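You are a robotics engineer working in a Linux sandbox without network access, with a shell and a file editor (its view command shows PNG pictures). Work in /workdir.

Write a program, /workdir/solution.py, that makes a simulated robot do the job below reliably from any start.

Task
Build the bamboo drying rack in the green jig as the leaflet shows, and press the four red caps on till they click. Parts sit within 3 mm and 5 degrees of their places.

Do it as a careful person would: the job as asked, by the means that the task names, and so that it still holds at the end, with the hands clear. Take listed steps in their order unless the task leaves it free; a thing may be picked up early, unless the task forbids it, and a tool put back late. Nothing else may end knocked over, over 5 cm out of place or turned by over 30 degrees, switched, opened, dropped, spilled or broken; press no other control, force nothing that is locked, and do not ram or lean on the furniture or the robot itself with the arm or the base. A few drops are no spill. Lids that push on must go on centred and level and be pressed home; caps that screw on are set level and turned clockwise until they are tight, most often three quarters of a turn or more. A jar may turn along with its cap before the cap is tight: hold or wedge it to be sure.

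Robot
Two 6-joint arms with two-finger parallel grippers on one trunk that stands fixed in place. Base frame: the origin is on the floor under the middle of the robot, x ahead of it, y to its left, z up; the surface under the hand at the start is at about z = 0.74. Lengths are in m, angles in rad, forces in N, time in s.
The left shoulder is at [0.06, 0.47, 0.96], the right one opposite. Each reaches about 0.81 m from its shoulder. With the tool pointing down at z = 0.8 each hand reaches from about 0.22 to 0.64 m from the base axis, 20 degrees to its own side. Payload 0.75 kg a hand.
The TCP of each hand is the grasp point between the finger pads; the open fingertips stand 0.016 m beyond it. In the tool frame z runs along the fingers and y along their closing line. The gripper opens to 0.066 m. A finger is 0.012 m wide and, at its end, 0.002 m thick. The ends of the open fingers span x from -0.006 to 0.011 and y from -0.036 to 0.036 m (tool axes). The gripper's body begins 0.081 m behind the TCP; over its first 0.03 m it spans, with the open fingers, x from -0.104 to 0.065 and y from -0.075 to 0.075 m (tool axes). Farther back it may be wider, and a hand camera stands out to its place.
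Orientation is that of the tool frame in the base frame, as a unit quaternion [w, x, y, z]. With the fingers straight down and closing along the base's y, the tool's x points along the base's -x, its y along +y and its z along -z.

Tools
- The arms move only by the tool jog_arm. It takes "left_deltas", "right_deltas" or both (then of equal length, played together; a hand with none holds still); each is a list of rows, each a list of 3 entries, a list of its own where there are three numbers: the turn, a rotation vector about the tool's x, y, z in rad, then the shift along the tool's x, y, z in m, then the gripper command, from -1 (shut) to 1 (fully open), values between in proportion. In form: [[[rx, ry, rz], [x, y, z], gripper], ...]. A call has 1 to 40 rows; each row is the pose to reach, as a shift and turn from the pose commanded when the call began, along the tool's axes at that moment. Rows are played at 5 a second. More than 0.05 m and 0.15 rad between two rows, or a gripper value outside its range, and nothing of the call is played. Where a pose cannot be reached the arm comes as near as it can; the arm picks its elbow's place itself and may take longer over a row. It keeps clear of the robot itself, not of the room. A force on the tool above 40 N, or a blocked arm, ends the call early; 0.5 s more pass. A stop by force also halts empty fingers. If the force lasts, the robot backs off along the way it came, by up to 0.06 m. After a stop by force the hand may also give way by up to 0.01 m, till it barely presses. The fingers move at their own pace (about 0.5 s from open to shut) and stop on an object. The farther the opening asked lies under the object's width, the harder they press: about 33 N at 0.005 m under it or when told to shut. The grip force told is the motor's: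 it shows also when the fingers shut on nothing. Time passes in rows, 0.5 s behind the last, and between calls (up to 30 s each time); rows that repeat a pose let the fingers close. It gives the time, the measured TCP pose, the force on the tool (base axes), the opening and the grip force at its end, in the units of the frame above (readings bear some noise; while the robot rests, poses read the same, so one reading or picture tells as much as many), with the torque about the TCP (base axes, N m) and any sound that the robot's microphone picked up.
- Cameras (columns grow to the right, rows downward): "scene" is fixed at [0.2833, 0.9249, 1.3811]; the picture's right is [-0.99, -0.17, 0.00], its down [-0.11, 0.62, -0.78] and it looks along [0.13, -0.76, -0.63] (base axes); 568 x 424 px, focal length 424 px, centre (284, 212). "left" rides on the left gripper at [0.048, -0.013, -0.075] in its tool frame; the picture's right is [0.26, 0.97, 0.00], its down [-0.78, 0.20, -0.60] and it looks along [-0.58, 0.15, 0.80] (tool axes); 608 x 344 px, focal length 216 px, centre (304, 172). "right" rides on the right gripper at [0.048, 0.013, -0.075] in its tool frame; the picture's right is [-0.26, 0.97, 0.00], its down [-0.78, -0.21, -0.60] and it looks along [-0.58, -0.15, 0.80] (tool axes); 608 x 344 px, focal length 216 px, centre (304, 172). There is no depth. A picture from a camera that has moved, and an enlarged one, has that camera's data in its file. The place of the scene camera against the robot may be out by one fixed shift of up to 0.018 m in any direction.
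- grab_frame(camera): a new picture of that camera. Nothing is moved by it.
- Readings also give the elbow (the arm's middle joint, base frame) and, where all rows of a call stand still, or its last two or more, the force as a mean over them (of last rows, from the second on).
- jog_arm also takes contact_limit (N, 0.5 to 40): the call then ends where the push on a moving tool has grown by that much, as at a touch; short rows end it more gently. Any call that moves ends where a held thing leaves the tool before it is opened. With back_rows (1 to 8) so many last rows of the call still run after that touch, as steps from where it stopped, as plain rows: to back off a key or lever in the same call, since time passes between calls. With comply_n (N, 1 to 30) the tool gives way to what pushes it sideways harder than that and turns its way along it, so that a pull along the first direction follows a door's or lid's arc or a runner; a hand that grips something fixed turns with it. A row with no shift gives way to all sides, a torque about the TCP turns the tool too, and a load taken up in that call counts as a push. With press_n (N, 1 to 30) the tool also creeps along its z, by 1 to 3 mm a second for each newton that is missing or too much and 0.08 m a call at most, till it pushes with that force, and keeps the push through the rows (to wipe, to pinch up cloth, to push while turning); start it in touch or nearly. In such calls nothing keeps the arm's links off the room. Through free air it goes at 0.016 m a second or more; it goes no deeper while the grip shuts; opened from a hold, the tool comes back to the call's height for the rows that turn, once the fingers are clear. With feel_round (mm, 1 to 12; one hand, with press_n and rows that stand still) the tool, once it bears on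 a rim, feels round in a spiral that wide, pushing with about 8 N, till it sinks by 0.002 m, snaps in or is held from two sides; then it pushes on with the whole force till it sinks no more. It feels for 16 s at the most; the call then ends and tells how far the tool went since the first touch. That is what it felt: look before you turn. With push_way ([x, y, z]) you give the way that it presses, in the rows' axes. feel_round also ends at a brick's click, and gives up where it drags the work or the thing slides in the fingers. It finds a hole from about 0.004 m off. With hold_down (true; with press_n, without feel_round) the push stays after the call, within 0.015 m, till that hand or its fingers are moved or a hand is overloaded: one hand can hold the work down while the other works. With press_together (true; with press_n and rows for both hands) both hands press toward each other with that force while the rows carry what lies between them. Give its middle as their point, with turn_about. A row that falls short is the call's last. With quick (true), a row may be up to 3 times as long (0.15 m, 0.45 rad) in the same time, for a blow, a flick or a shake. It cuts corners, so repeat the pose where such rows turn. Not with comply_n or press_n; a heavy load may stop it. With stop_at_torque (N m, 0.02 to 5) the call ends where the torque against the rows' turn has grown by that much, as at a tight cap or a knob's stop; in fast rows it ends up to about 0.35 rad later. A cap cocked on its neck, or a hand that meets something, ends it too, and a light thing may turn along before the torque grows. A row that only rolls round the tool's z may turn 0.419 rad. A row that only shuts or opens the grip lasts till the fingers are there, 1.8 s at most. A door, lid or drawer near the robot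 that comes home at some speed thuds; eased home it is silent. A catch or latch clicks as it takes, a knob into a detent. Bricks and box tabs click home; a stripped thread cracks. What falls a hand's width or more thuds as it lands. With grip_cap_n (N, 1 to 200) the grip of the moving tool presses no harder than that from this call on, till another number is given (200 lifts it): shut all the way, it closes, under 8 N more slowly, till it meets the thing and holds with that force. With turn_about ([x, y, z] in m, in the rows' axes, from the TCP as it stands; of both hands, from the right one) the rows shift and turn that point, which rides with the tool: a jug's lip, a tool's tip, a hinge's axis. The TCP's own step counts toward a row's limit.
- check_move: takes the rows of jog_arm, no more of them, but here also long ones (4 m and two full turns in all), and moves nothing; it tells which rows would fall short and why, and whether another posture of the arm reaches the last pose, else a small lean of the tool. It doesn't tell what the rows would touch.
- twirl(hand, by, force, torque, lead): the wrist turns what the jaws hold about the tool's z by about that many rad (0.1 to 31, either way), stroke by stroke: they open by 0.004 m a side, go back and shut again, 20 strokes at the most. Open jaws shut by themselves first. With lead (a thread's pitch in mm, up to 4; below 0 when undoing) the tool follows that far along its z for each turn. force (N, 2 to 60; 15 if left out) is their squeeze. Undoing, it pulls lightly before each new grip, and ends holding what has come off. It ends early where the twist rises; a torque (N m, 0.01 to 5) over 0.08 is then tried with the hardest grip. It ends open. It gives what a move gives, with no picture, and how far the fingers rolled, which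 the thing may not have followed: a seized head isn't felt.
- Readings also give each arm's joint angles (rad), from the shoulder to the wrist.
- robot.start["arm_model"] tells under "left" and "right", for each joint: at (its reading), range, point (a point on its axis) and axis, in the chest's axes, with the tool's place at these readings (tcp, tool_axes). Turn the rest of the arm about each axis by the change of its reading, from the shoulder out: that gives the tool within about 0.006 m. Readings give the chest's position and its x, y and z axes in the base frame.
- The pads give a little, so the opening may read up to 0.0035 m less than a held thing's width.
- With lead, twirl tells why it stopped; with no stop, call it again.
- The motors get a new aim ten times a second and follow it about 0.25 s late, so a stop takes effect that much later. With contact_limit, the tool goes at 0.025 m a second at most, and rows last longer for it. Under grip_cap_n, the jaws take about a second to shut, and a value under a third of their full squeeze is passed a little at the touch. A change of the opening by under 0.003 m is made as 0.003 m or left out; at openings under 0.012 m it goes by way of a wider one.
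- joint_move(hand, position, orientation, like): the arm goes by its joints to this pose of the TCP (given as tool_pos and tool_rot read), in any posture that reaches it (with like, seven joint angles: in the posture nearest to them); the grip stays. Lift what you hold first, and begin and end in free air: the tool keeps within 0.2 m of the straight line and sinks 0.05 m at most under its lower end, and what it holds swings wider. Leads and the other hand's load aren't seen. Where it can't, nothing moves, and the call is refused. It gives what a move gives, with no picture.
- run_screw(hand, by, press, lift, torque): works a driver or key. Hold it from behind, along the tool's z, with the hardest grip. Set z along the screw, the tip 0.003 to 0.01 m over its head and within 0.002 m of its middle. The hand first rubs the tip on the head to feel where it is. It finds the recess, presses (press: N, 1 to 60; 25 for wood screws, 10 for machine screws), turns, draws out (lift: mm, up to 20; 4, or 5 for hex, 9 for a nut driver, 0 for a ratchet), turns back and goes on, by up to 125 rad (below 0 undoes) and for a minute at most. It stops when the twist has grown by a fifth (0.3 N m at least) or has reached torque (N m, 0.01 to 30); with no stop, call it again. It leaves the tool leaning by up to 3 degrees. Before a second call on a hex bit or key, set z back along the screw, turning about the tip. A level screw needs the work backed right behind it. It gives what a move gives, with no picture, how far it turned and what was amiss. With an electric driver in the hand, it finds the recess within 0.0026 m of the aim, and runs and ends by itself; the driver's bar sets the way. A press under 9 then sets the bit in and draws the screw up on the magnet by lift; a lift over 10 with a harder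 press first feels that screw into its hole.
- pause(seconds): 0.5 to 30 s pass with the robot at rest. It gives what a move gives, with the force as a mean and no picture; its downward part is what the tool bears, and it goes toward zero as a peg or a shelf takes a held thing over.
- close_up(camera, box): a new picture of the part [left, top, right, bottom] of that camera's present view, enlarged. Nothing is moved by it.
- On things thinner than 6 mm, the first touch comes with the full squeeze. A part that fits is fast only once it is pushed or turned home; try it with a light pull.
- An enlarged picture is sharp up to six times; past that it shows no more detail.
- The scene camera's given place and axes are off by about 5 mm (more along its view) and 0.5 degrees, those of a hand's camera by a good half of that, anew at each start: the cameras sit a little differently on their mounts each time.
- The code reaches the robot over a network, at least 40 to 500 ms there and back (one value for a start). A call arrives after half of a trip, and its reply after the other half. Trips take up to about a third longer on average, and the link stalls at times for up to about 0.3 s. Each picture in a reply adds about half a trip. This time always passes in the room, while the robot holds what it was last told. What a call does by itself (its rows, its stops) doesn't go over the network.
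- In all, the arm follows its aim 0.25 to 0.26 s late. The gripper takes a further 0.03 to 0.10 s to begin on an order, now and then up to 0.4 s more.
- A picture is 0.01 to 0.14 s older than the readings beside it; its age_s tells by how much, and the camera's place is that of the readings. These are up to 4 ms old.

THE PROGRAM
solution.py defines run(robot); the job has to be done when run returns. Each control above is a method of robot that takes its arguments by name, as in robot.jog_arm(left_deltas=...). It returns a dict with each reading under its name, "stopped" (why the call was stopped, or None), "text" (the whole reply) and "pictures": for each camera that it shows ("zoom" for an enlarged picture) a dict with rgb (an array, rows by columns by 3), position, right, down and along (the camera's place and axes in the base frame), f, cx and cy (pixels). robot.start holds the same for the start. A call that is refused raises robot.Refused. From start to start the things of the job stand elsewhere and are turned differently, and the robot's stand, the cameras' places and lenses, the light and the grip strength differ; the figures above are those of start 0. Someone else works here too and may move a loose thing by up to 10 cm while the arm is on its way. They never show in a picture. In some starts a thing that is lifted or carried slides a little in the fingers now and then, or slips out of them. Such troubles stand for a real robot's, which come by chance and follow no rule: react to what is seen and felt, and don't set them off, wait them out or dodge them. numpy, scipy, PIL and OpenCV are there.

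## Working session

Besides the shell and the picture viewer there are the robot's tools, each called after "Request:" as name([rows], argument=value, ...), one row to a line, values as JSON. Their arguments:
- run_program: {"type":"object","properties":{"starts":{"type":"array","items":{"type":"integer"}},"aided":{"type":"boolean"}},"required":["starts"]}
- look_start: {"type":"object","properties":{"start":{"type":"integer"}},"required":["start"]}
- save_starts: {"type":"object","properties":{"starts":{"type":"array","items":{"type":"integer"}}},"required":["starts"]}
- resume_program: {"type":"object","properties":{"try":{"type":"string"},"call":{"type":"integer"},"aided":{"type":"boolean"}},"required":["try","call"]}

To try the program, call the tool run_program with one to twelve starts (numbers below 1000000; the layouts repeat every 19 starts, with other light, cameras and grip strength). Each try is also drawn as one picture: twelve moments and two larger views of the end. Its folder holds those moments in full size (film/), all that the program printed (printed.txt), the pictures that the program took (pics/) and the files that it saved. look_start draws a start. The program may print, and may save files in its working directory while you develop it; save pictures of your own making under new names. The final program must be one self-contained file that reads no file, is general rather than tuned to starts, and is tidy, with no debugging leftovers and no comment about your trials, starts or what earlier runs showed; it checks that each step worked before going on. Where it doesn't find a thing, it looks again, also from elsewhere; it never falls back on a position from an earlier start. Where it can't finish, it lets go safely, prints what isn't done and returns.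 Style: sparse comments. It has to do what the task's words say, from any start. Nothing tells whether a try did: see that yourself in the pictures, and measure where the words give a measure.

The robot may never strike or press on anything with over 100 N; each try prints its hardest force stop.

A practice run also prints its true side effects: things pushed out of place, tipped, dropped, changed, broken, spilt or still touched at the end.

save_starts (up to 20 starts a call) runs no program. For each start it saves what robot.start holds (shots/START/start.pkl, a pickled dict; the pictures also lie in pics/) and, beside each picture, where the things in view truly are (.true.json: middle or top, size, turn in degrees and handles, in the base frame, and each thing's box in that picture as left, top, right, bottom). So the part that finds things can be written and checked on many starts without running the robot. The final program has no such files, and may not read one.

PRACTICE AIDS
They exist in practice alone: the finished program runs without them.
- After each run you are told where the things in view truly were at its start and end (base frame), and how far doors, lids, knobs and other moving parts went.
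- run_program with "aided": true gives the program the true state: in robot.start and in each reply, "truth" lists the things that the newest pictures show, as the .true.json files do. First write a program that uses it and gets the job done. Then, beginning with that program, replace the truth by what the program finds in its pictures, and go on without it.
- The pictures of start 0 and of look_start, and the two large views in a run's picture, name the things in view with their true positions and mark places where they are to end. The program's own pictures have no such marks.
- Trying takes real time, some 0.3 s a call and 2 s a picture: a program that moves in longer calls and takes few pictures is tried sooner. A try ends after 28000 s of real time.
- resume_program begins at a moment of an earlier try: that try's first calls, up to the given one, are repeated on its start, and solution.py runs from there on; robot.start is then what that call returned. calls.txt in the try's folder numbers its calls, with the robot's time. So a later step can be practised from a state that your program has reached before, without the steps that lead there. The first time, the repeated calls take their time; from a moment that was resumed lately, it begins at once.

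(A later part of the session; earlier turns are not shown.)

```bash
cd /workdir; cat dev/src/i_build.py
```

```text
# ---------------------------------------------------------------- handling

# How far above its seat a part first meets what guides it in, and how far from its middle those guides are.
ENTRY = {"foot": 0.006, "rail": 0.036, "slat": 0.008, "cover": 0.02, "cap": 0.012}
GUIDE_X = {"rail": HOLE_X, "slat": DOWEL_X, "cover": HOLE_X, "cap": 0.0}
RUN_UP = 0.018
PUSH = (0, 0.25, 0.5, 0.75, 1, 1, 1, 1, 1, 0.67, 0.33, 0, 0)
SWINGS = np.array([1, 1, -1, -1, 1, 1, -1, -1, 0]) * 1.2 * DEG
# A foot goes in with one corner first: that corner's x, y and z in mm, roll and pitch in degrees, push and weight in N.
SLIDE = [(-2.5, -2.5, 1.5, 12, 2.3, 0, 0), (1.5, 1.5, 0, 12, 2.3, 0, 1.5), (1.5, 1.5, 0, 12, 1, 3.5, 2.5),
         (1, 1.5, 0, 0, 0, 2.5, 5), (0, 0, 0, 0, 0, 0, 4)]
# How a part may lie off between the pads: held firmly, pivoted, slid, and held by a dowel or by its corners.
FIRM = np.array([1.2 * MM, 0.5 * MM, 1 * MM, 1.2 * DEG, 0.7 * DEG, 0.4 * DEG])
PIVOTED = np.array([1.2 * MM, 0.5 * MM, 1.2 * MM, 1.2 * DEG, 6 * DEG, 0.4 * DEG])
SLID = np.array([10 * MM, 0.6 * MM, 4 * MM, 2 * DEG, 4 * DEG, 0.5 * DEG])
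ASKEW = np.array([5 * MM, 5 * MM, 4 * MM, 12 * DEG, 6 * DEG, 4 * DEG])
CAP_HELD = [np.array([2.5 * MM, 0.4 * MM, 2.5 * MM, DEG, pitch * DEG, 0.4 * DEG]) for pitch in (0.7, 15)]
COCKED = np.cos(8 * DEG)
SEARCH = np.array([(0, 0), (1, 1), (-1, -1), (0, 0), (1, -1), (-1, 1)]) * MM


def clicked(arm):
    return max(arm.heard.rfind("snap"), arm.heard.rfind("click")) > arm.heard.rfind("pop")


def pinched(part, held, gap):
    """The pose in the hand, centred between the pads and squared up to them."""
    x, _, z = apply(inv(held), [0, 0, 0.011])
    if part.kind == "cap" or part.kind == "foot" and gap < 0.015:
        pinch, closing = [round(x / DOWEL_X) * DOWEL_X, 0, z], held[1, :3] * [1, 1, 0]
    else:
        pinch, closing = [x, 0, part.shape.height / 2], held[1, :3] * [0, 1, abs(held[1, 2]) > 0.15]
    R = rot(np.cross(held[:3, :3] @ unit(closing), [0, 1, 0])) @ held[:3, :3]
    return pose(R, apply(held, pinch) * [1, 0, 1] - R @ pinch)


class Builder(Planner):
    """Takes, carries and seats the parts."""

    def __init__(self, robot):
        super().__init__(robot)
        self.held = None
        self.origin = None
        self.search = cycle(SEARCH)
        self.play = 1.2 * MM

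    def target(self, kind, seat):
        """The seat, moved to suit the parts under it as they really lie."""
        T = self.jig @ seat
        if kind == "foot":
            return T
        if kind == "slat":
            guides = [apply(rail.T, [k * NOTCH_PITCH, 0, 0.008]) for rail in self.placed("rail") for k in range(-2, 3)]
        else:
            guides = [apply(foot.T, [x, 0, 0.05]) for foot in self.placed("foot") for x in (-DOWEL_X, DOWEL_X)]
        local = apply(inv(T), guides)
        if kind == "cap":
            return T @ shift(*local[norm(local[:, :2], axis=1).argmin(), :2])
        a, b = sorted(local[np.abs(local[:, 1]) < 0.02, :2].tolist())
        x, y = np.mean([a, b], axis=0)
        return T @ pose(rz(np.arctan2(b[1] - a[1], b[0] - a[0])), (x / 2 if kind == "slat" else x, y, 0))

    def lower(self, arm, goal, entry=0.0, within=None):
        """Steers down to the entry above the goal, and lingers there until it is within so much sideways.

        Ends at a touch; returns the height that is left."""
        free, lingered, asked, last = 0.8 + 1.2 / norm(arm.tool[:2, 3] - arm.shoulder[:2]), 0, 0.0, None
        for _ in range(60):
            tool = arm.tool
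            miss, turn = goal[:3, 3] - tool[:3, 3], rotvec(goal[:3, :3] @ tool[:3, :3].T)
            left = -miss[2]
            trace("lower", arm, miss, turn, free)
            if asked and last[0] - left > 0.7 * asked:
                free = max(free, min(arm.force[2], free + 0.7))
                arm.note_trail(last[1])
            elif arm.force[2] > free + (6 if last is None else 2.5):
                break
            aligned = within is None or lingered > 6 or norm(miss[:2]) + 0.07 * abs(turn[2]) < within
            if left < entry + 0.5 * MM or within and aligned and left < entry + 3 * MM:
                break
            asked, last = min(np.clip((left - entry) / 3, 1.5 * MM, 6 * MM), left + 0.3 * MM), (left, arm.q)
            if not aligned and left < entry + 4 * MM:
                asked, lingered = 0, lingered + 1
            asked += np.clip(-arm.lag, 0, 4 * MM)
            arm.nudge(np.r_[0.6 * miss[:2], -asked], 0.6 * turn * (norm(turn) > 0.23 * DEG))
        return left

    def sink(self, arm, goal):
        """Goes straight down until it bears on something; returns the height that is left above the goal."""
        firm, last = 4 + 1.2 / norm(arm.tool[:2, 3] - arm.shoulder[:2]), np.inf
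        for _ in range(20):
            left = arm.tool[2, 3] - goal[2, 3]
            trace("lower", arm, goal[:3, 3] - arm.tool[:3, 3], np.zeros(3), firm)
            if left < 0 or arm.force[2] > firm + 6 * (last - left > 1.5 * MM):
                break
            arm.nudge([0, 0, -np.clip(left / 2, 3 * MM, 6 * MM)])
            last = left
        return left

    def slide(self, arm, goal):
        """Steers sideways to the goal."""
        way = unit((goal - arm.tool)[:3, 3] * [1, 1, 0])
        arm.take_up(way)
        for _ in range(12):
            miss = (goal - arm.tool)[:3, 3] * [1, 1, 0]
            trace("lower", arm, goal[:3, 3] - arm.tool[:3, 3], np.zeros(3), 1)
            if miss @ way < 0.3 * MM:
                break
            arm.nudge(0.5 * miss + 0.2 * MM * way)

    def draw_out(self, arm, goal):
        """Steers straight up to the goal, turning evenly on the way."""
        if norm((goal - arm.tool)[:2, 3]) > 1.5 * MM:
            self.slide(arm, goal)
        arm.take_up((0, 0, 1))
        for _ in range(30):
            miss = goal[:3, 3] - arm.tool[:3, 3]
            trace("lower", arm, miss, np.zeros(3), 0)
            if miss[2] < 0:
                break
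            turn = rotvec(goal[:3, :3] @ arm.tool[:3, :3].T)
            arm.nudge(np.r_[0.6 * miss[:2], 3 * MM], turn * min(0.5, 4 * MM / miss[2]))

    def stir(self, arm, part, rim, held):
        """Bears lightly on the rim and circles wider and wider. Tells whether both ends dropped in, and the hold."""
        arm.nudge([0, 0, (rim - arm.tool @ held)[2, 3] - MM], rows=2)
        start, push = arm.command, arm.yielding(np.array([0, 0, -2.5]))
        out = unit((start[:3, 3] - arm.shoulder) * [1, 1, 0])
        axes = np.array([5 * MM * out, np.cross([0, 0, 9 * MM], out)])
        level = (rim @ inv(held))[2, 3]
        for lap in range(7):
            path = []
            for i, swing in enumerate(SWINGS * (part.kind != "cap")):
                t = lap + (i + 1) / len(SWINGS)
                step = min(t / 5, 1) * np.array([np.cos(np.pi * t), np.sin(np.pi * t)]) @ axes
                path.append(moved(start, min(t, 1) * push + np.r_[step[:2], -0.5 * MM * t, 0, 0, swing]))
            arm.play(path)
            trace("peck", part.kind, "stirred", arm.tool[2, 3] - level)
            if arm.tool[2, 3] < level - 3.5 * MM:
                held = self.in_hand(arm, part, arm.picture())
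                T = inv(rim) @ arm.tool @ held
                tilt = GUIDE_X[part.kind] * abs(T[2, 0])
                trace("peck", part.kind, "high end", T[2, 3] + tilt)
                if part.kind == "cap" and T[2, 2] < COCKED or tilt > 6 * MM and T[2, 3] + tilt > -2 * MM:
                    break
                if T[2, 3] + tilt < -2 * MM:
                    return True, held
        return False, held

    def check_hold(self, arm):
        if arm.gap < 0.003:
            raise Trouble(f"the {arm.hand} hand is empty")

    def check_place(self, arm, part):
        """Makes sure, from close by, that the part still lies where it was measured, and refines that."""
        view, shape, round_part = arm.picture(), part.shape, part.kind == "cap"
        others = nearby(self.things(part), part.T)
        spread = as_it_lies(np.array([0.0025 if round_part else 0.001, 0.0025, 0.001, 0.02, 0.005, 0.01]), part.T)
        fit = Fit(shape, part.T, [view], spread, others, (5, 3, 1.5))
        colours = resemblance([view], crest(shape, fit.T), shape.material, (shape, fit.T), [])[1]
        colour, bare = colours[shape.material], colours[TABLE]
        if part.kind == "foot":
            colour, bare = max(colour, resemblance([view], shape.pegs, DOWEL, (shape, fit.T), [])[1][DOWEL], 0.3), 0
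        off = (apply(fit.T, shape.core) - apply(part.T, shape.core)) * [1, 1, 0]
        gone = fit.share + colour < 0.75 or bare > 0.12 and fit.share < 0.88
        trace("pregrasp", part, fit, bare, colour)
        if not round_part:
            off -= np.outer(off @ part.T[:3, 0], part.T[:3, 0])
            slid = slid_along(view, shape, fit, others)
            if slid is not fit:
                gone, part.T = True, slid.T
        if gone or norm(off, axis=1).max() > 0.006:
            raise Trouble(f"a {part.kind} has been moved")
        part.T = shift(*off.mean(0)) @ part.T

    def rise(self, arm):
        arm.take_up((0, 0, 1))
        arm.move(shift(z=0.03) @ arm.tool, arm.raised(arm.tool, self.clear_height), pace=0.02)

    def bring(self, arm, goal):
        """Carries what the hand holds to the goal, well above the dowels; a foot held by its dowel hangs low."""
        self.travel(arm, goal, self.clear_height + (0.055 if 0.003 < arm.gap < 0.015 else 0.015))

    def grasp(self, part, way):
        arm = way.arm
        self.take_over(arm)
        self.failed.append(as_gripped(part) @ way.grip)
        for arm.opening in (way.opening, 2 * part.shape.bounds[1, 1] + 0.007):
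            self.travel(arm, shift(z=0.03 + part.shape.height / 2) @ as_gripped(part) @ way.grip, self.clear_height)
            self.check_place(arm, part)
            if self.lower(arm, as_gripped(part) @ way.grip) < 0.004:
                break
        else:
            raise Trouble(f"the fingers did not get round a {part.kind}")
        self.check_place(arm, part)
        arm.set_fingers(0)
        self.check_hold(arm)
        self.held, self.origin = pinched(part, inv(arm.tool) @ part.T, arm.gap), None
        trace("picked", arm, part, self.held)
        self.failed[-1] = way.end @ way.grip

    def pick(self, part, way):
        self.grasp(part, way)
        self.origin = way.arm.tool
        self.rise(way.arm)

    def in_hand(self, arm, part, view):
        """Measures how the part lies between the fingers."""
        self.check_hold(arm)
        tool = view.tool()
        turn = pose(rz(np.arctan2(-self.held[1, 0], self.held[1, 1]) * (part.kind == "cap")))
        guess, others = tool @ self.held @ turn, nearby(self.things(part), tool)
        askew = part.kind != "cap" and (arm.gap < 0.015 or abs(self.held[1, 2]) > 0.15)
        pivot = apply(inv(guess) @ tool, [0, 0, 0.011])
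        fit = firm = Fit(part.shape, guess, [view], FIRM, others, (4, 2, 1), pivot=pivot)
        trace("in_hand", "in_hand", fit, guess)
        for spread, x, gain in ((ASKEW if askew else PIVOTED, 0, 0.05), *((SLID, x, 0.2) for x in (0, -0.008, 0.008))):
            if fit.share + gain > 0.98:
                break
            loose = Fit(part.shape, guess, [view], spread, others, (12, 8, 4, 2, 1), guess @ shift(x), pivot=pivot)
            trace("in_hand", "   try %.0f" % (spread[0] * 1e3), loose, guess)
            if loose.share > fit.share + gain and loose.support > fit.support + 4:
                fit = loose
                trace("in_hand", "LOOSE %.0f" % (spread[0] * 1e3), fit, guess)
        if fit.share < 0.35:
            raise Trouble(f"a {part.kind} has shifted in the hand")
        T = fit.T
        if part.kind == "cap":
            T = self.cap_in_hand(arm, shift(*apply(T, pivot) - apply(guess, pivot)) @ guess, pivot)
        held = inv(tool) @ T @ inv(turn)
        if fit is not firm or part.kind == "cap":
            self.held = pinched(part, held, arm.gap)
        return held

    def cap_in_hand(self, arm, guess, pivot):
        """Only an enlarged picture tells how near the camera a cap is, and whether it has turned between the pads."""
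        cap = SHAPES["cap"]
        view = self.frame(arm, apply(guess, np.vstack([circle(0, 0.0095, z)[0] for z in (0, cap.height)])), 10)
        straight, turned = (Fit(cap, guess, [view], spread, reaches=(4, 2, 1), pivot=pivot) for spread in CAP_HELD)
        trace("in_hand", "   cap", straight, guess)
        trace("in_hand", "   cap turned", turned, guess)
        fit = turned if (inv(guess) @ turned.T)[2, 2] < COCKED else straight
        return fit.T if fit.share > 0.6 else guess

    def let_go(self, arm, opening):
        self.failed.pop()
        arm.set_fingers(opening)
        self.rise(arm)

    def lay_down(self, part, way):
        arm = way.arm
        self.bring(arm, shift(z=0.07) @ way.end @ way.grip)
        held = self.in_hand(arm, part, arm.picture())
        flat = rolled(held, part.shape, -roll_of(way.end @ way.grip @ held)) if part.kind in THIN else held
        goal = way.end @ inv(flat)
        arm.move(shift(z=0.03) @ goal, pace=0.02)
        self.lower(arm, goal, 0.003)
        self.sink(arm, shift(z=-0.014) @ goal)
        part.T = arm.tool @ flat
        part.T[2, 3] = part.T[2, 3] if part.kind in THIN else way.end[2, 3]
        arm.take_up()
        self.let_go(arm, way.opening)

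    def topple(self, part, way):
        """Sets a part that has tipped over on an edge, past its balance, and draws the fingers away."""
        arm, goal = way.arm, way.end @ toppling(part, way.turns) @ way.grip
        self.bring(arm, shift(z=0.05) @ goal)
        self.check_hold(arm)
        self.lower(arm, goal, 0.003)
        self.sink(arm, shift(z=-0.002) @ goal)
        arm.take_up()
        arm.set_fingers(arm.gap + 0.008)
        arm.move(arm.tool @ shift(z=-0.025), pace=0.005)
        self.let_go(arm, arm.opening)
        part.T = lying(way.end, part.shape, quarters(part.T) - way.turns)

    def sight(self, arm, part):
        """One picture tells how the part lies in the hand and by how much its seat lies off."""
        view = arm.picture()
        held = self.in_hand(arm, part, view)
        off = self.anchor(view, part, held=[(part.shape, view.tool() @ held)])
        trace("anchor", off, self.jig, part, view.tool() @ held)
        return held, off

    def tipped(self, end, held, signs):
        corner = signs * [SHAPES["foot"].length / 2, HALF_WIDTH, 0]
        return [end @ shift(*corner + signs * at * MM) @ pose(ry(signs[0] * pitch * DEG) @ rx(-signs[1] * roll * DEG))
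                @ shift(*-corner) @ inv(held) for *at, roll, pitch, _, _ in SLIDE]

    def slide_in(self, arm, part, end, held):
        """Sets one corner of a foot into the pocket, slides it up to the walls and lays it flat."""
        corners = [np.array([1 if inv(held)[0, 3] > 0 else -1, side, 1]) for side in (-1, 1)]
        corner = min(corners, key=lambda signs: arm.effort(self.tipped(end, held, signs)[0]))
        arm.move(shift(z=0.006 + RUN_UP) @ self.tipped(end, held, corner)[0], pace=0.015)
        held, off = self.sight(arm, part)
        path = self.tipped(off @ end, held, corner)
        self.lower(arm, path[0])
        self.origin = None
        toward = unit((path[1] - path[0])[:3, 3] * [1, 1, 0])
        for T, (*_, push, weight) in zip(path[1:], SLIDE[1:]):
            arm.glide(arm.motor_pose(T, push * toward - [0, 0, weight])[0], (0.25, 0.5, 0.75, 1, 1))
            trace("slide", arm, T)
        return inv(off) @ arm.tool @ held

    def press(self, arm, goal):
        """Pushes straight down, harder and harder, till the cap clicks.

        Each push begins and ends in one call, since nothing is heard between calls."""
        for push in (9, 13, 17, 22, 27, 32):
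            if clicked(arm) or arm.tool[2, 3] < goal[2, 3] - 3 * MM:
                break
            T = shift(z=arm.tool[2, 3] - goal[2, 3]) @ goal
            rest, pushed = (arm.motor_pose(T, [0, 0, -force])[0] for force in (2, push))
            arm.play([rest @ twist(untwist(inv(rest) @ pushed) * t) for t in PUSH])
            trace("press", arm, goal)

    def insert(self, arm, part, end, held):
        """Lowers the part into its seat; where it stays on the rim, lifts it and tries again."""
        kind, entry, origin = part.kind, ENTRY[part.kind], self.origin
        arm.heard = ""
        for aside in (np.zeros(2), next(self.search), next(self.search)):
            above = shift(z=entry + RUN_UP) @ end @ inv(held)
            arm.move(shift(z=0.02) @ above, above, pace=0.01)
            held, off = self.sight(arm, part)
            seat = off @ end
            aside = aside - 0.4 * MM * unit(arm.tool[:2, 3] - arm.shoulder[:2])
            self.lower(arm, shift(*aside) @ seat @ inv(held), entry + 0.5 * MM, MM)
            self.origin = None
            entered, held = self.stir(arm, part, shift(z=entry) @ seat, held)
            goal = shift(z=2 * MM * (kind == "cover")) @ seat @ inv(held)
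            if entered:
                arm.take_up((0, 0, -1))
                left = self.lower(arm, goal, 1 * MM)
                if left > (4 if kind == "cap" else 2) * MM:
                    left = self.sink(arm, goal)
                trace("peck", kind, "in", left)
                if kind == "cap":
                    arm.take_up()
                    held = self.in_hand(arm, part, arm.picture())
                entered = left < min(entry - 4 * MM, 8 * MM) and (kind != "cap" or (arm.tool @ held)[2, 2] > COCKED)
            if entered or clicked(arm):
                if kind == "cap":
                    self.press(arm, goal)
                return inv(off) @ arm.tool @ held
            self.draw_out(arm, shift(z=entry + 2 * MM) @ arm.tool if kind == "cap" else shift(z=entry + 6 * MM) @ goal)
            self.origin = origin
        raise Trouble(f"a {kind} did not go in")

    def centre(self, arm, part, end):
        """Slides a slat along its notches to the middle."""
        held = inv(arm.tool) @ part.T
        for left in range(4, -1, -1):
            arm.take_up()
            miss = (end - arm.tool @ held)[:3, 3] @ end[:3, 0]
            trace("lower", arm, miss * end[:3, 0], np.zeros(3), 2)
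            if not left or abs(miss) < 0.7 * MM:
                break
            self.slide(arm, shift(*miss * end[:3, 0]) @ arm.tool)
        return arm.tool @ held

    def fit_in(self, part, way, seat):
        arm = way.arm
        self.bring(arm, shift(z=ENTRY[part.kind] + 0.05) @ way.end @ inv(self.held))
        held = self.in_hand(arm, part, arm.picture())
        part.T = (self.slide_in if part.kind == "foot" else self.insert)(arm, part, way.end, held)
        if part.kind == "slat":
            part.T = self.centre(arm, part, way.end)
        else:
            arm.take_up()
        trace("seated", arm, part, way.end)
        self.let_go(arm, min(way.opening, 0.04))
        if part.kind == "cap" and clicked(arm):
            part.seat = seat

    def press_home(self, arm, part, target):
        """Presses with the shut fingertips on a cap that stands on its dowel; tells whether it is home."""
        tools = target @ shift(z=0.013) @ grips("cap")[0]
        goal = tools[(grips("cap")[1] + arm.effort(tools)).argmin()]
        self.take_over(arm)
        arm.opening, arm.heard = 0, ""
        self.travel(arm, shift(z=0.03) @ goal, self.clear_height)
        self.lower(arm, goal)
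        self.press(arm, goal)
        self.rise(arm)
        if not clicked(arm):
            self.measure(part, self.views_of(arm, part))
        return clicked(arm) or norm((part.T - target)[:3, 3]) < 4 * MM

    def sits(self, part, seat, lengthwise=3.5 * MM):
        T = inv(self.jig @ seat) @ part.T
        x, y, z = np.abs(T[:3, 3])
        half = part.shape.length / 2
        highest = T[2, 3] + half * abs(T[2, 0]) + HALF_WIDTH * abs(T[2, 1])
        return x < lengthwise and max(y + half * abs(T[1, 0]), z, highest) < 3.5 * MM

    def refine(self, part, guess, views):
        """Fits a part that is known to lie flat in its seat."""
        spread = np.array([(3 if part.kind == "slat" else 0.7) * MM, 0.7 * MM, 0.2 * MM, 0.002, 0.001, 0.004])
        others = nearby(self.things(part), guess)
        part.T = Fit(part.shape, guess, views, spread, others, (2, 1), part.T, 0.2 * MM).T

    def judge(self, part, seat, views):
        """Measures a part that lies at the seat; it counts as placed if it sits there."""
        left_at, part.seat = part.T, None
        part.T = target = min(variants(part.kind, self.target(part.kind, seat)), key=lambda T: norm(T - left_at))
        self.measure(part, views, left_at, slack=0.35 * MM)
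        if self.sits(part, seat):
            self.refine(part, target, views)
            if part.kind != "slat" or abs((inv(target) @ part.T)[0, 3]) < self.play:
                part.seat = seat
        trace("verify", self, part, seat)

    def follow_guides(self, views):
        """Feet and rails have some play, so they are measured again."""
        for part in self.placed("foot") + self.placed("rail"):
            self.refine(part, part.T, views)

    def verify(self, arm, part, seat):
        views = self.views_of(arm, part)
        for view in views:
            self.anchor(view, part)
        self.judge(part, seat, views)
        if part.placed and part.kind in ("rail", "slat", "cover"):
            self.follow_guides(views)

    def review(self):
        """Looks the rack over; a slat or a top part that has left its seat counts as loose again."""
        placed = [part for kind in SHAPES for part in self.placed(kind)]
        if not placed:
            return
        arm, views = self.nearest_arm(self.jig[:3, 3]), []
        for side in (-1, 1):
            half = [(x, side * y, 0.03) for x in np.linspace(-0.1, 0.1, 6) for y in np.linspace(0, 0.135, 4)]
            views += self.look_twice(arm, apply(self.jig, half), -side * self.jig[:3, 1], 0.22)
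        for view in views:
            self.anchor(view, *placed)
        self.follow_guides(views)
        kind = placed[-1].kind if self.open_seats() else "slat"
        for part in self.placed(kind) if kind != "cap" else ():
            with suppress(Trouble):
                self.judge(part, part.seat, views)

    def choose(self, kind, target):
        for wide in (None, False, True):
            if wide is not None:
                self.survey(wide, [(kind, target)])
            if self.loose(kind):
                parts = [part for part in self.loose(kind) if overlap(target, part.T, kind)] or self.loose(kind)
                ways = [(self.direct(part, target), part) for part in parts]
                return min(ways, key=lambda w: w[0].cost if w[0] else 100 + norm(w[1].middle - target[:3, 3]))
        raise Missing(f"no {kind} was found")

    def step(self, kind, seat):
        """Brings one part a step nearer to the seat."""
        target = self.target(kind, seat)
        way, part = self.choose(kind, target)
        arm = way.arm if way else self.nearest_arm(part.middle)
        if kind != "cap" and norm(part.T[:3, 3] - target[:3, 3]) < 0.005:
            self.verify(arm, part, seat)
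        else:
            self.measure(part, self.views_of(arm, part, heading(part.T @ way.grip) + np.pi if way else None))
        if kind == "cap" and norm(part.T[:2, 3] - target[:2, 3]) < 0.008 and self.press_home(arm, part, target):
            part.T, part.seat = target, seat
        if part.placed:
            return
        way = self.direct(part, target, self.grip_costs(part))
        trace("way", part, way, "direct")
        if way and kind == "slat" and self.sits(part, seat, 0.012):
            self.grasp(part, way)
            part.T = self.centre(way.arm, part, way.end)
            self.let_go(way.arm, min(way.opening, 0.04))
        elif kind == "slat" and self.placed("cover"):
            raise Missing("a slat is out of place under the covers")
        elif way:
            self.dead_ends.clear()
            self.pick(part, way)
            self.fit_in(part, way, seat)
        else:
            self.pass_on(part, target)
        if way and kind != "cap":
            self.verify(way.arm, part, seat)

    def pass_on(self, part, target):
        if abs(roll_of(part.T)) < 12 * DEG:
            self.dead_ends.append(part.T)
        way = self.detour(part, target, self.grip_costs(part))
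        trace("way", part, way, "relay")
        if way is None:
            raise Trouble(f"a {part.kind} is out of reach")
        self.pick(part, way)
        (self.topple if quarters(part.T) else self.lay_down)(part, way)

    def fetch_ahead(self):
        """Brings near those caps that the rack would put out of reach."""
        for part in self.loose("cap"):
            if self.carry(part, part.T, variants("cap", part.T), later=True):
                continue
            try:
                self.measure(part, self.views_of(self.nearest_arm(part.middle), part))
                self.pass_on(part, self.jig @ SEATS[-1][1])
            except Trouble as trouble:
                print(f"Trouble: {trouble}.")
                self.free_hands()

    def free_hands(self):
        """Puts back what is still held, unless it has entered its seat; opens both hands and raises them."""
        for arm in self.arms.values():
            for attempt in range(4):
                try:
                    if arm.opening == 0 and arm.gap > 0.003 and self.origin is not None and attempt < 2:
                        self.bring(arm, shift(z=0.04) @ self.origin)
                        self.lower(arm, self.origin)
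                    if arm.opening == 0:
                        arm.set_fingers(0.04)
                    if arm.tool[2, 3] < self.clear_height - 0.02:
                        arm.nudge([0, 0, self.clear_height - arm.command[2, 3]], rows=8)
                    break
                except Trouble as trouble:
                    print(f"Trouble: {trouble}.")

    def open_seats(self, count=None):
        return [(kind, seat) for kind, seat in SEATS[:count] if not any(part.seat is seat for part in self.parts)]

    def fill(self, count):
        """Fills the first so many seats in their order."""
        tries, lost = Counter(), False
        while self.open_seats(count):
            kind, seat = self.open_seats(count)[0]
            tries[id(seat)] += 1
            if tries[id(seat)] > 12:
                raise Missing(f"a {kind} could not be seated")
            try:
                if lost:
                    self.free_hands()
                    self.review()
                    self.survey(expected=[(kind, self.jig @ seat)])
                lost = False
                self.step(*self.open_seats(count)[0])
            except Trouble as trouble:
                print(f"Trouble: {trouble}.")
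                lost = True

    def persist(self, action):
        for _ in range(3):
            try:
                return action()
            except Trouble as trouble:
                print(f"Trouble: {trouble}.")
                self.free_hands()
        return action()

    def build(self):
        for action in (self.find_jig, self.calibrate, self.survey, self.fetch_ahead):
            self.persist(action)
        for count in (sum(kind in ("foot", "rail", "slat") for kind, _ in SEATS), len(SEATS)):
            for self.play in np.array([1.3, 1.6, 1.9, 2.2]) * MM:
                self.fill(count)
                self.persist(self.review)
                if not self.open_seats(count):
                    break
        self.fill(len(SEATS))


def run(robot):
    builder = Builder(robot)
    try:
        builder.build()
    except (Trouble, Missing, ValueError) as trouble:
        print(f"Stopped: {trouble}.")
        builder.free_hands()
    for arm in builder.arms.values():
        with suppress(Trouble):
            builder.park(arm)
    left = [kind for kind, _ in builder.open_seats()]
    print(f"Not in place: {', '.join(left)}." if left else "The rack is built.")
```

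```bash
cd /workdir; cat dev/src/b_arm.py dev/src/h_plan.py
```

```text
# ---------------------------------------------------------------- arms

JOINTS = [0, 1, 3, 4, 5, 6]
OPEN = 0.066
STIFFNESS = np.array([43, 265, 227, 10, 37, 10])
FRICTION = np.array([0, 0.007, 0.007, 0, 0.002, 0])
# The range used of each joint (elbow up, wrist bent down), and the margins kept from its two ends.
USED = np.array([(-9, 9), (-9, 9), (0.15, 9), (-1.6, 1.6), (0.08, 9), (-9, 9)])
MARGINS = np.array([(0.1, 0.1), (0.1, 0.03), (0.15, 0.12), (0.15, 0.15), (0.14, 0.12), (0.1, 0.1)])
# Joint offsets, sag per joint torque, camera mount: expected value and spread.
CAL_MEAN = np.r_[np.zeros(6), np.array([0.02, 0.02, 0.1, 0.15]) * DEG, np.zeros(6)]
CAL_SPREAD = np.r_[np.array([0.7, 0.7, 0.7, 2, 2.5, 5]) * DEG, np.array([0.04, 0.04, 0.2, 0.2]) * DEG,
                   [3 * MM] * 3, [0.35 * DEG] * 3]


class Arm:
    """One arm. Poses are true ones: the readings, corrected by the calibration."""

    def __init__(self, robot, hand):
        start = robot.start
        model = start["arm_model"][hand]
        chest = pose(np.array(start["chest axes"]).T, start["chest position"])
        self.robot, self.hand = robot, hand
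        self.side = 1 if hand == "left" else -1
        self.q0 = np.array(model["at"])[JOINTS]
        self.limits = np.clip(np.array(model["range"])[JOINTS], USED[:, :1], USED[:, 1:])
        self.points = apply(chest, np.array(model["point"])[JOINTS])
        self.axes = unit(np.array(model["axis"])[JOINTS] @ chest[:3, :3].T)
        self.tool0 = pose(square(chest[:3, :3] @ np.array(model["tool_axes"]).T), apply(chest, model["tcp"]))
        self.shoulder = self.points[1]
        self.wrist = apply(inv(self.tool0), self.points[4])
        self.span = norm(self.points[2] - self.points[1]) + norm(self.points[4] - self.points[2])
        self.mount = inv(self.tool0) @ camera_pose(start["pictures"][hand])
        self.cal = CAL_MEAN.copy()
        self.opening = OPEN
        self.heard = ""
        self.tint = np.ones(3)
        self.trail = np.zeros(6)
        self.read(start)
        self.command = self.fk(self.q)

    def chain(self, q):
        T, points, axes = np.eye(4), [], []
        for point, axis, angle in zip(self.points, self.axes, q - self.q0):
            points.append(T[:3, :3] @ point + T[:3, 3])
            axes.append(T[:3, :3] @ axis)
            R = rot(axis * angle)
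            T = T @ pose(R, point - R @ point)
        return T @ self.tool0, np.array(points), np.array(axes)

    def fk(self, q):
        return self.chain(q)[0]

    def linearise(self, q, goal):
        T, points, axes = self.chain(q)
        J = np.vstack([np.cross(axes, T[:3, 3] - points).T, axes.T])
        return J, np.r_[goal[:3, 3] - T[:3, 3], rotvec(goal[:3, :3] @ T[:3, :3].T)]

    def solve(self, goal, q):
        for _ in range(30):
            J, e = self.linearise(q, goal)
            if np.abs(e).max() < 1e-6:
                break
            step = np.linalg.solve(J.T @ J + 1e-6 * np.eye(6), J.T @ e)
            q = q + step * min(1, 0.4 / np.abs(step).max())
        return q, np.abs(e).max() < 1e-4

    def stretch(self, T):
        return norm(apply(T, self.wrist) - self.shoulder)

    def effort(self, T):
        """How awkward the tool poses are; infinite where they, or the poses above them, are out of reach."""
        out = T[..., :3, :3] @ self.wrist + T[..., :3, 3] - self.shoulder
        level = norm(out[..., :2], axis=-1)
        stretch = np.hypot(level, np.maximum(np.abs(out[..., 2]), np.abs(out[..., 2] + 0.08)))
        aside = np.abs(wrap(np.arctan2(-T[..., 1, 0], -T[..., 0, 0]) - np.arctan2(out[..., 1], out[..., 0])))
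        forearm = np.arctan2(out[..., 2], level) - np.arccos(np.minimum(norm(out, axis=-1) / self.span, 1))
        bent = (T[..., :2, 2] * out[..., :2]).sum(-1) / level * np.sin(forearm) - T[..., 2, 2] * np.cos(forearm)
        cost = (np.maximum(stretch - 0.53, 0) / 0.045) ** 2 + (aside / 2.2) ** 4 + np.maximum(0.3 - bent, 0) / 0.1
        return np.where((stretch < self.span - 0.013) & (level > 0.21) & (aside < 2.8) & (bent > 0.05), cost, np.inf)

    def posture(self, T, care=1.0):
        """Joint angles that keep that share of the margins, or None."""
        if not 0.2 < self.stretch(T) < self.span - 0.004 - 0.004 * care:
            return None
        w, w0 = apply(T, self.wrist) - self.shoulder, self.points[4] - self.shoulder
        swing = wrap(np.arctan2(w[1], w[0]) - np.arctan2(w0[1], w0[0]))
        q = self.q0.copy()
        q[0] += swing * self.axes[0, 2]
        q[5] = wrap(q[5] + (heading(T) - heading(self.tool0) - swing) * np.sign(self.axes[5, 2]))
        q, found = self.solve(T, q)
        q[5] = wrap(q[5])
        room = ((q - self.cal[:6])[:, None] - self.limits) * [1, -1]
        return q if found and (room > care * MARGINS).all() else None

    def raised(self, T, height):
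        """The pose above T at that height, or as near to it as the arm reaches."""
        out = unit((T[:3, 3] - self.shoulder) * [1, 1, 0])
        for aside in (0, -0.01, 0.01, -0.02, 0.02, -0.04, 0.04):
            above = shift(*out[:2] * aside, height - T[2, 3]) @ T
            if self.posture(above) is not None:
                return above
        return T

    def load(self, q):
        """Rough gravity torque on the four joints that sag."""
        T, points, axes = self.chain(q)
        torque = np.zeros(6)
        for at, weight, last in (((points[1] + points[2]) / 2, 7.8, 2), ((points[2] + points[4]) / 2, 6.9, 3),
                                 ((points[4] + T[:3, 3]) / 2, 8.8, 6)):
            torque[:last] += (axes * np.cross(at - points, [0, 0, -weight])).sum(1)[:last]
        return torque[1:5]

    def bend(self, load, cal):
        return cal[:6] + np.r_[0, cal[6:10] * load, 0]

    def true_tool(self, q):
        return self.fk(q + self.bend(self.load(q), self.cal))

    def lens(self, cal=None):
        return self.mount @ twist((self.cal if cal is None else cal)[10:])

    @property
    def tool(self):
        return self.true_tool(self.q)

    @property
    def lag(self):
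        """How far the tool stands above its command."""
        return self.fk(self.q)[2, 3] - self.command[2, 3]

    def read(self, reply):
        h = self.hand
        q = np.array(reply[h + "_joint angles"])[JOINTS]
        J, e = self.linearise(q, pose(quat_matrix(reply[h + "_tool_rot"]), reply[h + "_tool_pos"]))
        w = np.repeat([1e-4, 7e-4], 3) ** -2
        self.q = q + np.linalg.solve(J.T @ (J * w[:, None]) + np.eye(6) / 8e-4 ** 2, J.T @ (w * e))
        self.gap = reply[h + "_finger_gap"]
        self.force = np.array(reply[h + "_wrist_force"])
        self.heard += " ".join(line for line in reply["text"].splitlines() if line.startswith(("sound", "heard")))

    def call(self, control, **arguments):
        try:
            return getattr(self.robot, control)(**arguments)
        except self.robot.Refused as refusal:
            raise Trouble(f"{control} was refused ({refusal})") from refusal

    def play(self, path):
        """Plays motor poses as rows."""
        for i in range(0, len(path), 40):
            grip = float(np.clip(2 * self.opening / OPEN - 1, -1, 1))
            steps = [untwist(inv(self.command) @ T).round(7) for T in path[i:i + 40]]
            rows = [[s[3:].tolist(), s[:3].tolist(), grip] for s in steps]
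            reply = self.call("jog_arm", **{self.hand + "_deltas": rows})
            self.read(reply)
            trace("jog", self, reply)
            self.command = self.command @ twist(steps[-1])
            astray = norm(rotvec(self.command[:3, :3].T @ self.fk(self.q)[:3, :3])) > 0.3
            if reply["stopped"] or astray or "out of reach" in reply["text"]:
                trace("short", self, reply, path)
                self.command = self.fk(self.q)
                raise Trouble(f"the {self.hand} arm stopped" if reply["stopped"] else "a pose is out of reach")
        trace("played", self, reply, path)

    def motor_pose(self, T, force=(0, 0, 0)):
        """The pose to command so that the tool stands at T and pushes with that force."""
        q = self.posture(T, -0.3)
        if q is None:
            raise Trouble("a pose is out of reach")
        q = q - self.bend(self.load(q), self.cal) + force @ self.linearise(q, T)[0][:3] / STIFFNESS
        return self.fk(q), q

    def between(self, A, B, spin, n):
        """Poses on the way: the wrist swings round the shoulder while the tool keeps its tilt and height."""
        a, b = apply(A, self.wrist) - self.shoulder, apply(B, self.wrist) - self.shoulder
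        swing = wrap(np.arctan2(b[1], b[0]) - np.arctan2(a[1], a[0]))
        rest = rotvec(rz(-spin) @ B[:3, :3] @ A[:3, :3].T)
        most = max(norm(a), norm(b), self.span - 0.015)
        path = []
        for t in np.arange(1, n + 1) / n:
            R = rz(t * spin) @ rot(t * rest) @ A[:3, :3]
            out = rz(t * swing) @ (a + t * (rz(-swing) @ b - a))
            out[2] = A[2, 3] + t * (B[2, 3] - A[2, 3]) + R[2] @ self.wrist - self.shoulder[2]
            out[:2] *= min(1, np.sqrt(most ** 2 - out[2] ** 2) / norm(out[:2]))
            path.append(pose(R, self.shoulder + out - R @ self.wrist))
        return path

    def route(self, goals, pace):
        path, A, qa = [], self.command, self.q
        for goal in goals:
            B, qb = self.motor_pose(goal)
            spin = (qb - qa)[[0, 5]] @ np.sign(self.axes[[0, 5], 2])
            spin += wrap(heading(B) - heading(A) - spin)
            rough = [A] + self.between(A, B, spin, 12)
            steps = np.array([untwist(inv(S) @ T) for S, T in zip(rough, rough[1:])])
            rows = max(norm(steps[:, :3], axis=1).max() / pace, norm(steps[:, 3:], axis=1).max() / min(0.125, 5 * pace))
            path += self.between(A, B, spin, int(12 * rows) + 1)
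            A, qa = B, qb
        return path

    def move(self, *goals, pace=0.03):
        path = self.route(goals, pace)
        self.play(path + path[-1:])

    def nudge(self, step, turn=(0, 0, 0), rows=1):
        self.play([moved(self.command, np.r_[step, turn] * t) for t in np.arange(1, rows + 1) / rows])

    def friction(self):
        return FRICTION + [0, 0.0007 * self.load(self.q)[0], 0, 0, 0, 0]

    def note_trail(self, before):
        """Learns, from a free step that began at these angles, how far the joints stand off their command."""
        step = self.q - before
        trail = self.solve(self.command, self.q)[0] - self.q - np.sign(step) * self.friction()
        self.trail += 0.7 * (trail - self.trail) * ((np.abs(step) > 7e-4) | (FRICTION == 0))

    def take_up(self, way=(0, 0, 0)):
        """Sheds all load and takes up the joints' friction, so that the tool sets off straight along the way."""
        turns = np.linalg.solve(self.linearise(self.q, self.command)[0], np.r_[way, 0, 0, 0])
        self.glide(self.fk(self.q + self.trail + np.sign(turns) * self.friction()), (0.5, 1, 1))

    def glide(self, B, shares):
        self.play([self.command @ twist(untwist(inv(self.command) @ B) * t) for t in shares])

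    def yielding(self, force):
        """The shift and turn of the command that make the tool push with that force."""
        J = self.linearise(self.q, self.command)[0]
        return J @ (force @ J[:3] / STIFFNESS)

    def set_fingers(self, opening):
        self.opening = opening
        self.play([self.command] * 3)

    def picture(self, box=None):
        if box is None:
            reply = self.call("grab_frame", camera=self.hand)
        else:
            reply = self.call("close_up", camera=self.hand, box=[int(v) for v in box])
        return View(next(iter(reply["pictures"].values())), self)



# ---------------------------------------------------------------- grips

TIP = 0.016
TIPPING = 12 * DEG
LEANS = np.arange(-20, 51, 5) * DEG
LAST_RESORT = 15
GRIP_OPENINGS = (0.044, 0.038, 0.033)
BODY = np.array([(x, y, -0.081) for x in np.linspace(-0.104, 0.065, 14) for y in np.linspace(-0.075, 0.075, 13)
                 if abs(x) < 0.045 or abs(y) < 0.04])
Carry = namedtuple("Carry", "cost arm grip end opening turns")


@lru_cache
def finger_points(opening):
    blade = [(x * (0.006 + 0.22 * back), y * (0.003 + 0.5 * back), TIP - back)
             for back in (0, 0.006, 0.013, 0.021, 0.03, 0.04, 0.055) for x in (-1, 0, 1) for y in (0, 1)]
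    knuckle = [(a + 2 * b) / 3 for a in FINGER_HULLS[1] for b in FINGER_HULLS[1]]
    finger = np.vstack([blade, knuckle]) + [0, opening / 2, 0]
    return np.vstack([finger, finger * [1, -1, 1]])


def grip_at(x, floor, yaw, lean, back):
    """The tool pose that has its pads, that far behind their tips, at x and the tips' lowest edge at the floor."""
    R = tool_turn(yaw, lean)
    z = floor + back * np.cos(lean) + 0.006 * abs(np.sin(lean))
    return pose(R, np.array([x, 0, z]) - R @ [0, 0, TIP - back])


@lru_cache
def grips(kind, style="flat"):
    """Tool poses in the frame by which the part is gripped, and their costs."""
    round_about, outward = np.arange(24) * np.pi / 12, LEANS[LEANS > -0.01]
    if kind == "cap" and style == "tipped":
        found = [(grip_at(0, 0.004 * (k % 2 == 0), k * np.pi / 2, lean, 0.004), 2 * (k % 2 == 0)) for k in range(4)
                 for lean in np.arange(-35, 51, 5) * DEG]
    elif kind == "cap":
        found = [(grip_at(0, 0.005, yaw, lean, 0.006), (lean / 0.4) ** 2) for yaw in round_about for lean in outward]
        found += [(grip_at(0, 0.009, yaw, lean * DEG, 0.005), LAST_RESORT) for yaw in round_about for lean in (50, 55)]
    elif style == "dowel":
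        found = [(grip_at(x, 0.024, yaw, lean, 0.01), (lean / 0.5) ** 2 + 2 * np.cos(yaw) ** 2)
                 for x in (-DOWEL_X, DOWEL_X) for yaw in round_about for lean in outward]
    else:
        floor, best = (0.001 if kind in THIN else 0.003), (0.021 if kind in ("rail", "cover") else 0)
        found = [(grip_at(x, floor, yaw, lean, 0.004), (lean / 0.45) ** 2 + ((abs(x) - best) / 0.028) ** 2
                  + 1.5 * (kind == "cover" and x * np.cos(yaw) >= 0))
                 for x in np.arange(-2, 3) * 0.021 for yaw in (0, np.pi) for lean in LEANS]
    return tuple(np.array(column) for column in zip(*found))


def variants(kind, T):
    count = 24 if kind == "cap" else 2
    return np.array([T @ pose(rz(2 * np.pi * i / count)) for i in range(count)])


def as_gripped(part):
    """The pose by which to set the fingers: a strip that lies rolled is taken across its corners."""
    roll = roll_of(part.T)
    if quarters(part.T):
        return shift(z=part.shape.height / 2 - 0.004) @ rolled(part.T, part.shape, -roll)
    if abs(roll) < 4 * DEG or part.kind not in THIN:
        return rolled(part.T, part.shape, -roll)
    if abs(roll) < 12 * DEG:
        return part.T
    kept = np.sign(roll) * np.clip(abs(roll) - 20 * DEG, 0, 20 * DEG)
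    lowest = HALF_WIDTH * abs(np.sin(roll)) + part.shape.height / 2 * (np.cos(roll) - np.cos(kept))
    return shift(z=0.022 * abs(np.sin(kept)) - lowest) @ rolled(part.T, part.shape, kept - roll)


def toppling(part, turns):
    """How a tipped part is held on its stop so that, let go, it topples by none or one quarter turn toward upright."""
    sides = np.array([part.shape.bounds[1, 1], part.shape.height / 2])
    high, wide = sides if quarters(part.T) % 2 else sides[::-1]
    angle = np.arctan(wide / high) + 12 * DEG
    if part.kind == "cap":
        angle = (62 if quarters(part.T) == 2 else 51) * DEG
    angle *= turns
    return pose(rx(-angle), (0, -0.007 * turns, high * np.cos(angle) + wide * abs(np.sin(angle)))) @ shift(z=-0.004)


class Planner(Bench):
    """Chooses arm and grip for a part, and a stop on the way where one hand cannot do it alone."""

    def __init__(self, robot):
        super().__init__(robot)
        self.failed = []
        self.dead_ends = []
        self.care = 1.0

    def doubt(self, tools):
        """Extra costs for tool poses like those in which something went wrong."""
        return sum(4 * np.exp(-(norm(tools[..., :3, 3] - T[:3, 3], axis=-1) / 0.018) ** 2
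                              - 6 * (1 - (tools[..., :3, 1] @ T[:3, 1]) ** 2)) for T in self.failed)

    def room(self, tool, opening, things):
        """How much room the open hand has in that pose."""
        fingers, body = apply(tool, finger_points(opening)), apply(tool, BODY)
        gaps = [body[:, 2].min() - self.table - 0.016]
        for shape, T in nearby(things, tool, 0.33):
            gaps += [shape.distance(apply(inv(T), fingers)).min(), shape.distance(apply(inv(T), body)).min() - 0.012]
        return min(gaps)

    def opening_for(self, tool, things):
        for margin in (0.004, 0.002, 0):
            for opening in GRIP_OPENINGS:
                if self.room(tool, opening, things) > margin:
                    return opening
        return None

    def reachable(self, arm, tool):
        return all(arm.posture(shift(z=z) @ tool, self.care) is not None for z in (0, self.clear_height - tool[2, 3]))

    def carry(self, part, start, ends, end_costs=0.0, style="flat", extra=0.0, later=False, turns=0):
        """The best way for one hand to bring the part from the start to one of the ends, or None.

        Later means: when the rack stands."""
        G, costs = grips(part.kind, style)
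        H = toppling(part, turns) @ G if style == "tipped" else G
        above = (H[:, 2, :3] @ BODY.T).min(1) + H[:, 2, 3] > 0.015
        costs = np.where(above & (costs * self.care < LAST_RESORT), costs, np.inf)
        arms, things = list(self.arms.values()), self.things(part)
        if later:
            things = self.things(part, *(other for other in self.parts if other.kind != "cap"))
            things += [(SHAPES[kind], self.jig @ seat) for kind, seat in SEATS if kind != "cap"]
        table = np.array([costs + extra + arm.effort(start @ G) + arm.effort(ends[:, None] @ H) for arm in arms])
        table += np.reshape(end_costs, (-1, 1)) + self.doubt(start @ G) + self.doubt(ends[:, None] @ H)
        rolls = [pose(rx(a)) for a in ((-TIPPING, TIPPING) if (part.kind, style) == ("foot", "flat") else (0,))]
        for _ in range(150):
            a, e, g = np.unravel_index(table.argmin(), table.shape)
            if not np.isfinite(table[a, e, g]):
                break
            opening = self.opening_for(start @ G[g], things) if self.reachable(arms[a], start @ G[g]) else None
            if opening is None:
                table[a, :, g] = np.inf
            elif (self.room(ends[e] @ H[g], 0.03, things) < -0.001
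                  or not all(self.reachable(arms[a], ends[e] @ roll @ H[g]) for roll in rolls)):
                table[a, e, g] = np.inf
            else:
                return Carry(table[a, e, g], arms[a], G[g], ends[e], opening, turns)
        return None

    def onward_costs(self, kind, stops, ends, end_costs=0.0):
        """What it costs to bring a part from each of the stops on to the best of the ends."""
        G, costs = grips(kind)
        return np.min([(costs + (arm.effort(ends[:, None] @ G) + np.reshape(end_costs, (-1, 1))).min(0)
                        + arm.effort(stops[:, None] @ G)).min(1) for arm in self.arms.values()], axis=0)

    def footprint(self, part, margin):
        length, width = part.shape.bounds[1, :2] + margin
        return np.array([(x, y, 0) for x in np.linspace(-length, length, int(length / 0.005) + 2)
                         for y in np.linspace(-width, width, int(width / 0.006) + 2)])

    def vacant(self, part, T, margin):
        P = np.vstack([apply(T, self.footprint(part, margin)) + [0, 0, z] for z in (0.004, part.shape.height - 0.004)])
        return all(shape.distance(apply(inv(S), P)).min() > 0.002 for shape, S in nearby(self.things(part), T))

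    def rests(self, part):
        """Known places where the part can be laid down."""
        stops = []
        if part.kind == "foot":
            on_plate = [pose(rz(yaw), (x, y, 0)) for x in (-0.05, 0, 0.05) for y in np.arange(-3, 4) * 0.025
                        for yaw in np.arange(24) * np.pi / 12]
            outline = self.footprint(part, 0)
            stops = [self.jig @ T for T in on_plate if (np.abs(apply(T, outline)[:, :2]) < [0.125, 0.15]).all()]
        if part.kind in THIN:
            on_teeth = [self.jig @ shift(0, k * NOTCH_PITCH, 0.034) for k in (-1.5, -0.5, 0.5, 1.5)]
            stops = [T for S in on_teeth * (part.kind == "slat") + self.bearers[part.kind]
                     for T in variants(part.kind, pose(rz(heading(S)), S[:3, 3]))]
        return [T for T in stops if self.vacant(part, T, 0.007)]

    def bare_spots(self, part, around):
        """Places on the bare table near a point, after a fresh look."""
        chart = Chart(around - 0.25, (0.5, 0.5), self.table, 0.004)
        for dx in (-0.07, 0.07):
            chart.add(self.look_down(around[0] + dx, around[1], 0.14))
        bare = cv2.blur(chart.evidence(TABLE, FOOT), (2, 2)) > 0
        margin = np.array([0.012, 0.022]) if part.kind != "cap" else 0.028 if quarters(part.T) else 0.012
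        outline, stops = self.footprint(part, margin), []
        turns = [0] if part.kind == "cap" else np.arange(12) * np.pi / 6
        step = 0.01 if part.kind == "cap" else 0.025
        near, far = max(around[0] - 0.15, self.jig[0, 3] - 0.05), min(around[0] + 0.15, self.jig[0, 3] + 0.2)
        for x in np.arange(near, far, step):
            for y in np.arange(-0.15, 0.15, step) + around[1]:
                for turn in turns:
                    T = pose(rz(turn), (x, y, self.table))
                    cells = (apply(T, outline)[:, :2] - chart.corner) / chart.cell + 0.5
                    i, j = np.clip(cells, 0, len(bare) - 1).astype(int).T
                    if bare[i, j].mean() > 0.97 and self.vacant(part, T, margin):
                        stops.append(T)
        return stops

    def relay(self, part, stops, target, extra, twice=False):
        """The best way to one of the stops from which the part can be taken to the target, or to a second stop."""
        for S in self.dead_ends:
            stops = [T for T in stops
                     if norm((T - S)[:2, 3]) > 0.015 or part.kind != "cap" and abs(T[:3, 0] @ S[:3, 1]) > 0.17]
        if not stops:
            return None
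        kind, stops, ends = part.kind, np.array(stops), variants(part.kind, target)
        onward = self.onward_costs(kind, stops, ends)
        if twice:
            onward = self.onward_costs(kind, stops, stops, onward)
            onward += 30 * norm(stops[:, :2, 3] - target[:2, 3], axis=1)
        style, turns = "tipped" if quarters(part.T) else "flat", 0 if twice else np.sign(quarters(part.T))
        order = np.argsort(onward + 1e-3 * norm(stops[:, :3, 3] - part.middle, axis=1))[:150 if kind == "cap" else 1200]
        stops, onward = stops[order], onward[order]
        if kind == "cap":
            stops, onward = np.concatenate([variants("cap", T) for T in stops]), np.repeat(onward, 24)
        for _ in range(10):
            way = self.carry(part, as_gripped(part), stops, onward, style, extra, turns=turns)
            if way is None and (kind, style) == ("foot", "flat"):
                way = self.carry(part, as_gripped(part), stops, onward, "dowel")
            if way is None and quarters(part.T) == 2:
                part.T = part.T @ pose(rz(np.pi / 5))
            elif way is None or twice or self.carry(part, way.end, ends, later=kind == "cap"):
                return way
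            else:
                onward[norm(stops[:, :3, 3] - way.end[:3, 3], axis=1) < 0.005] = np.inf
        return None

    def detour(self, part, target, extra):
        """The way to a stop, for a part that no hand can take straight to the target."""
        stops = self.rests(part)
        way = self.relay(part, stops, target, extra)
        places = np.array([self.jig[0, 3], self.jig[1, 3] / 2 - 0.1]), part.middle[:2]
        for around in places[::-1 if part.kind in ("rail", "cover") else 1]:
            if way is None:
                stops += self.bare_spots(part, around)
                way = self.relay(part, stops, target, extra)
        for self.care, twice in ((1.0, True), (0.2, False), (0.2, True)):
            way = way or self.relay(part, stops, target, extra, twice)
        self.care = 1.0
        return way

    def direct(self, part, target, extra=0.0):
        if abs(roll_of(part.T)) > 12 * DEG:
            return None
        return self.carry(part, as_gripped(part), variants(part.kind, target), extra=extra)

    def grip_costs(self, part):
        """Extra costs for fingers that would come down on clutter beside a cap, or hold a rolled strip off centre."""
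        if part.kind in THIN and abs(roll_of(part.T)) > 12 * DEG and not quarters(part.T):
            return ((grips(part.kind)[0] @ [0, 0, TIP, 1])[:, 0] / 0.02) ** 2
        if part.kind != "cap" or quarters(part.T):
            return 0.0
        tools = part.T @ grips("cap")[0]
        tips = np.array([(x, s * y, TIP, 1) for x in (-0.005, 0.005) for y in (0.017, 0.023, 0.029) for s in (-1, 1)])
        P = (tools @ tips.T).transpose(0, 2, 1)[..., :3]
        P[..., 2] = part.T[2, 3]
        bare = [view.likeness(view.colours(view.project(P)))[..., [TABLE, FOOT]].sum(-1) for view in self.views]
        return 5 * (1 - np.max(bare, axis=0).mean(1))
```

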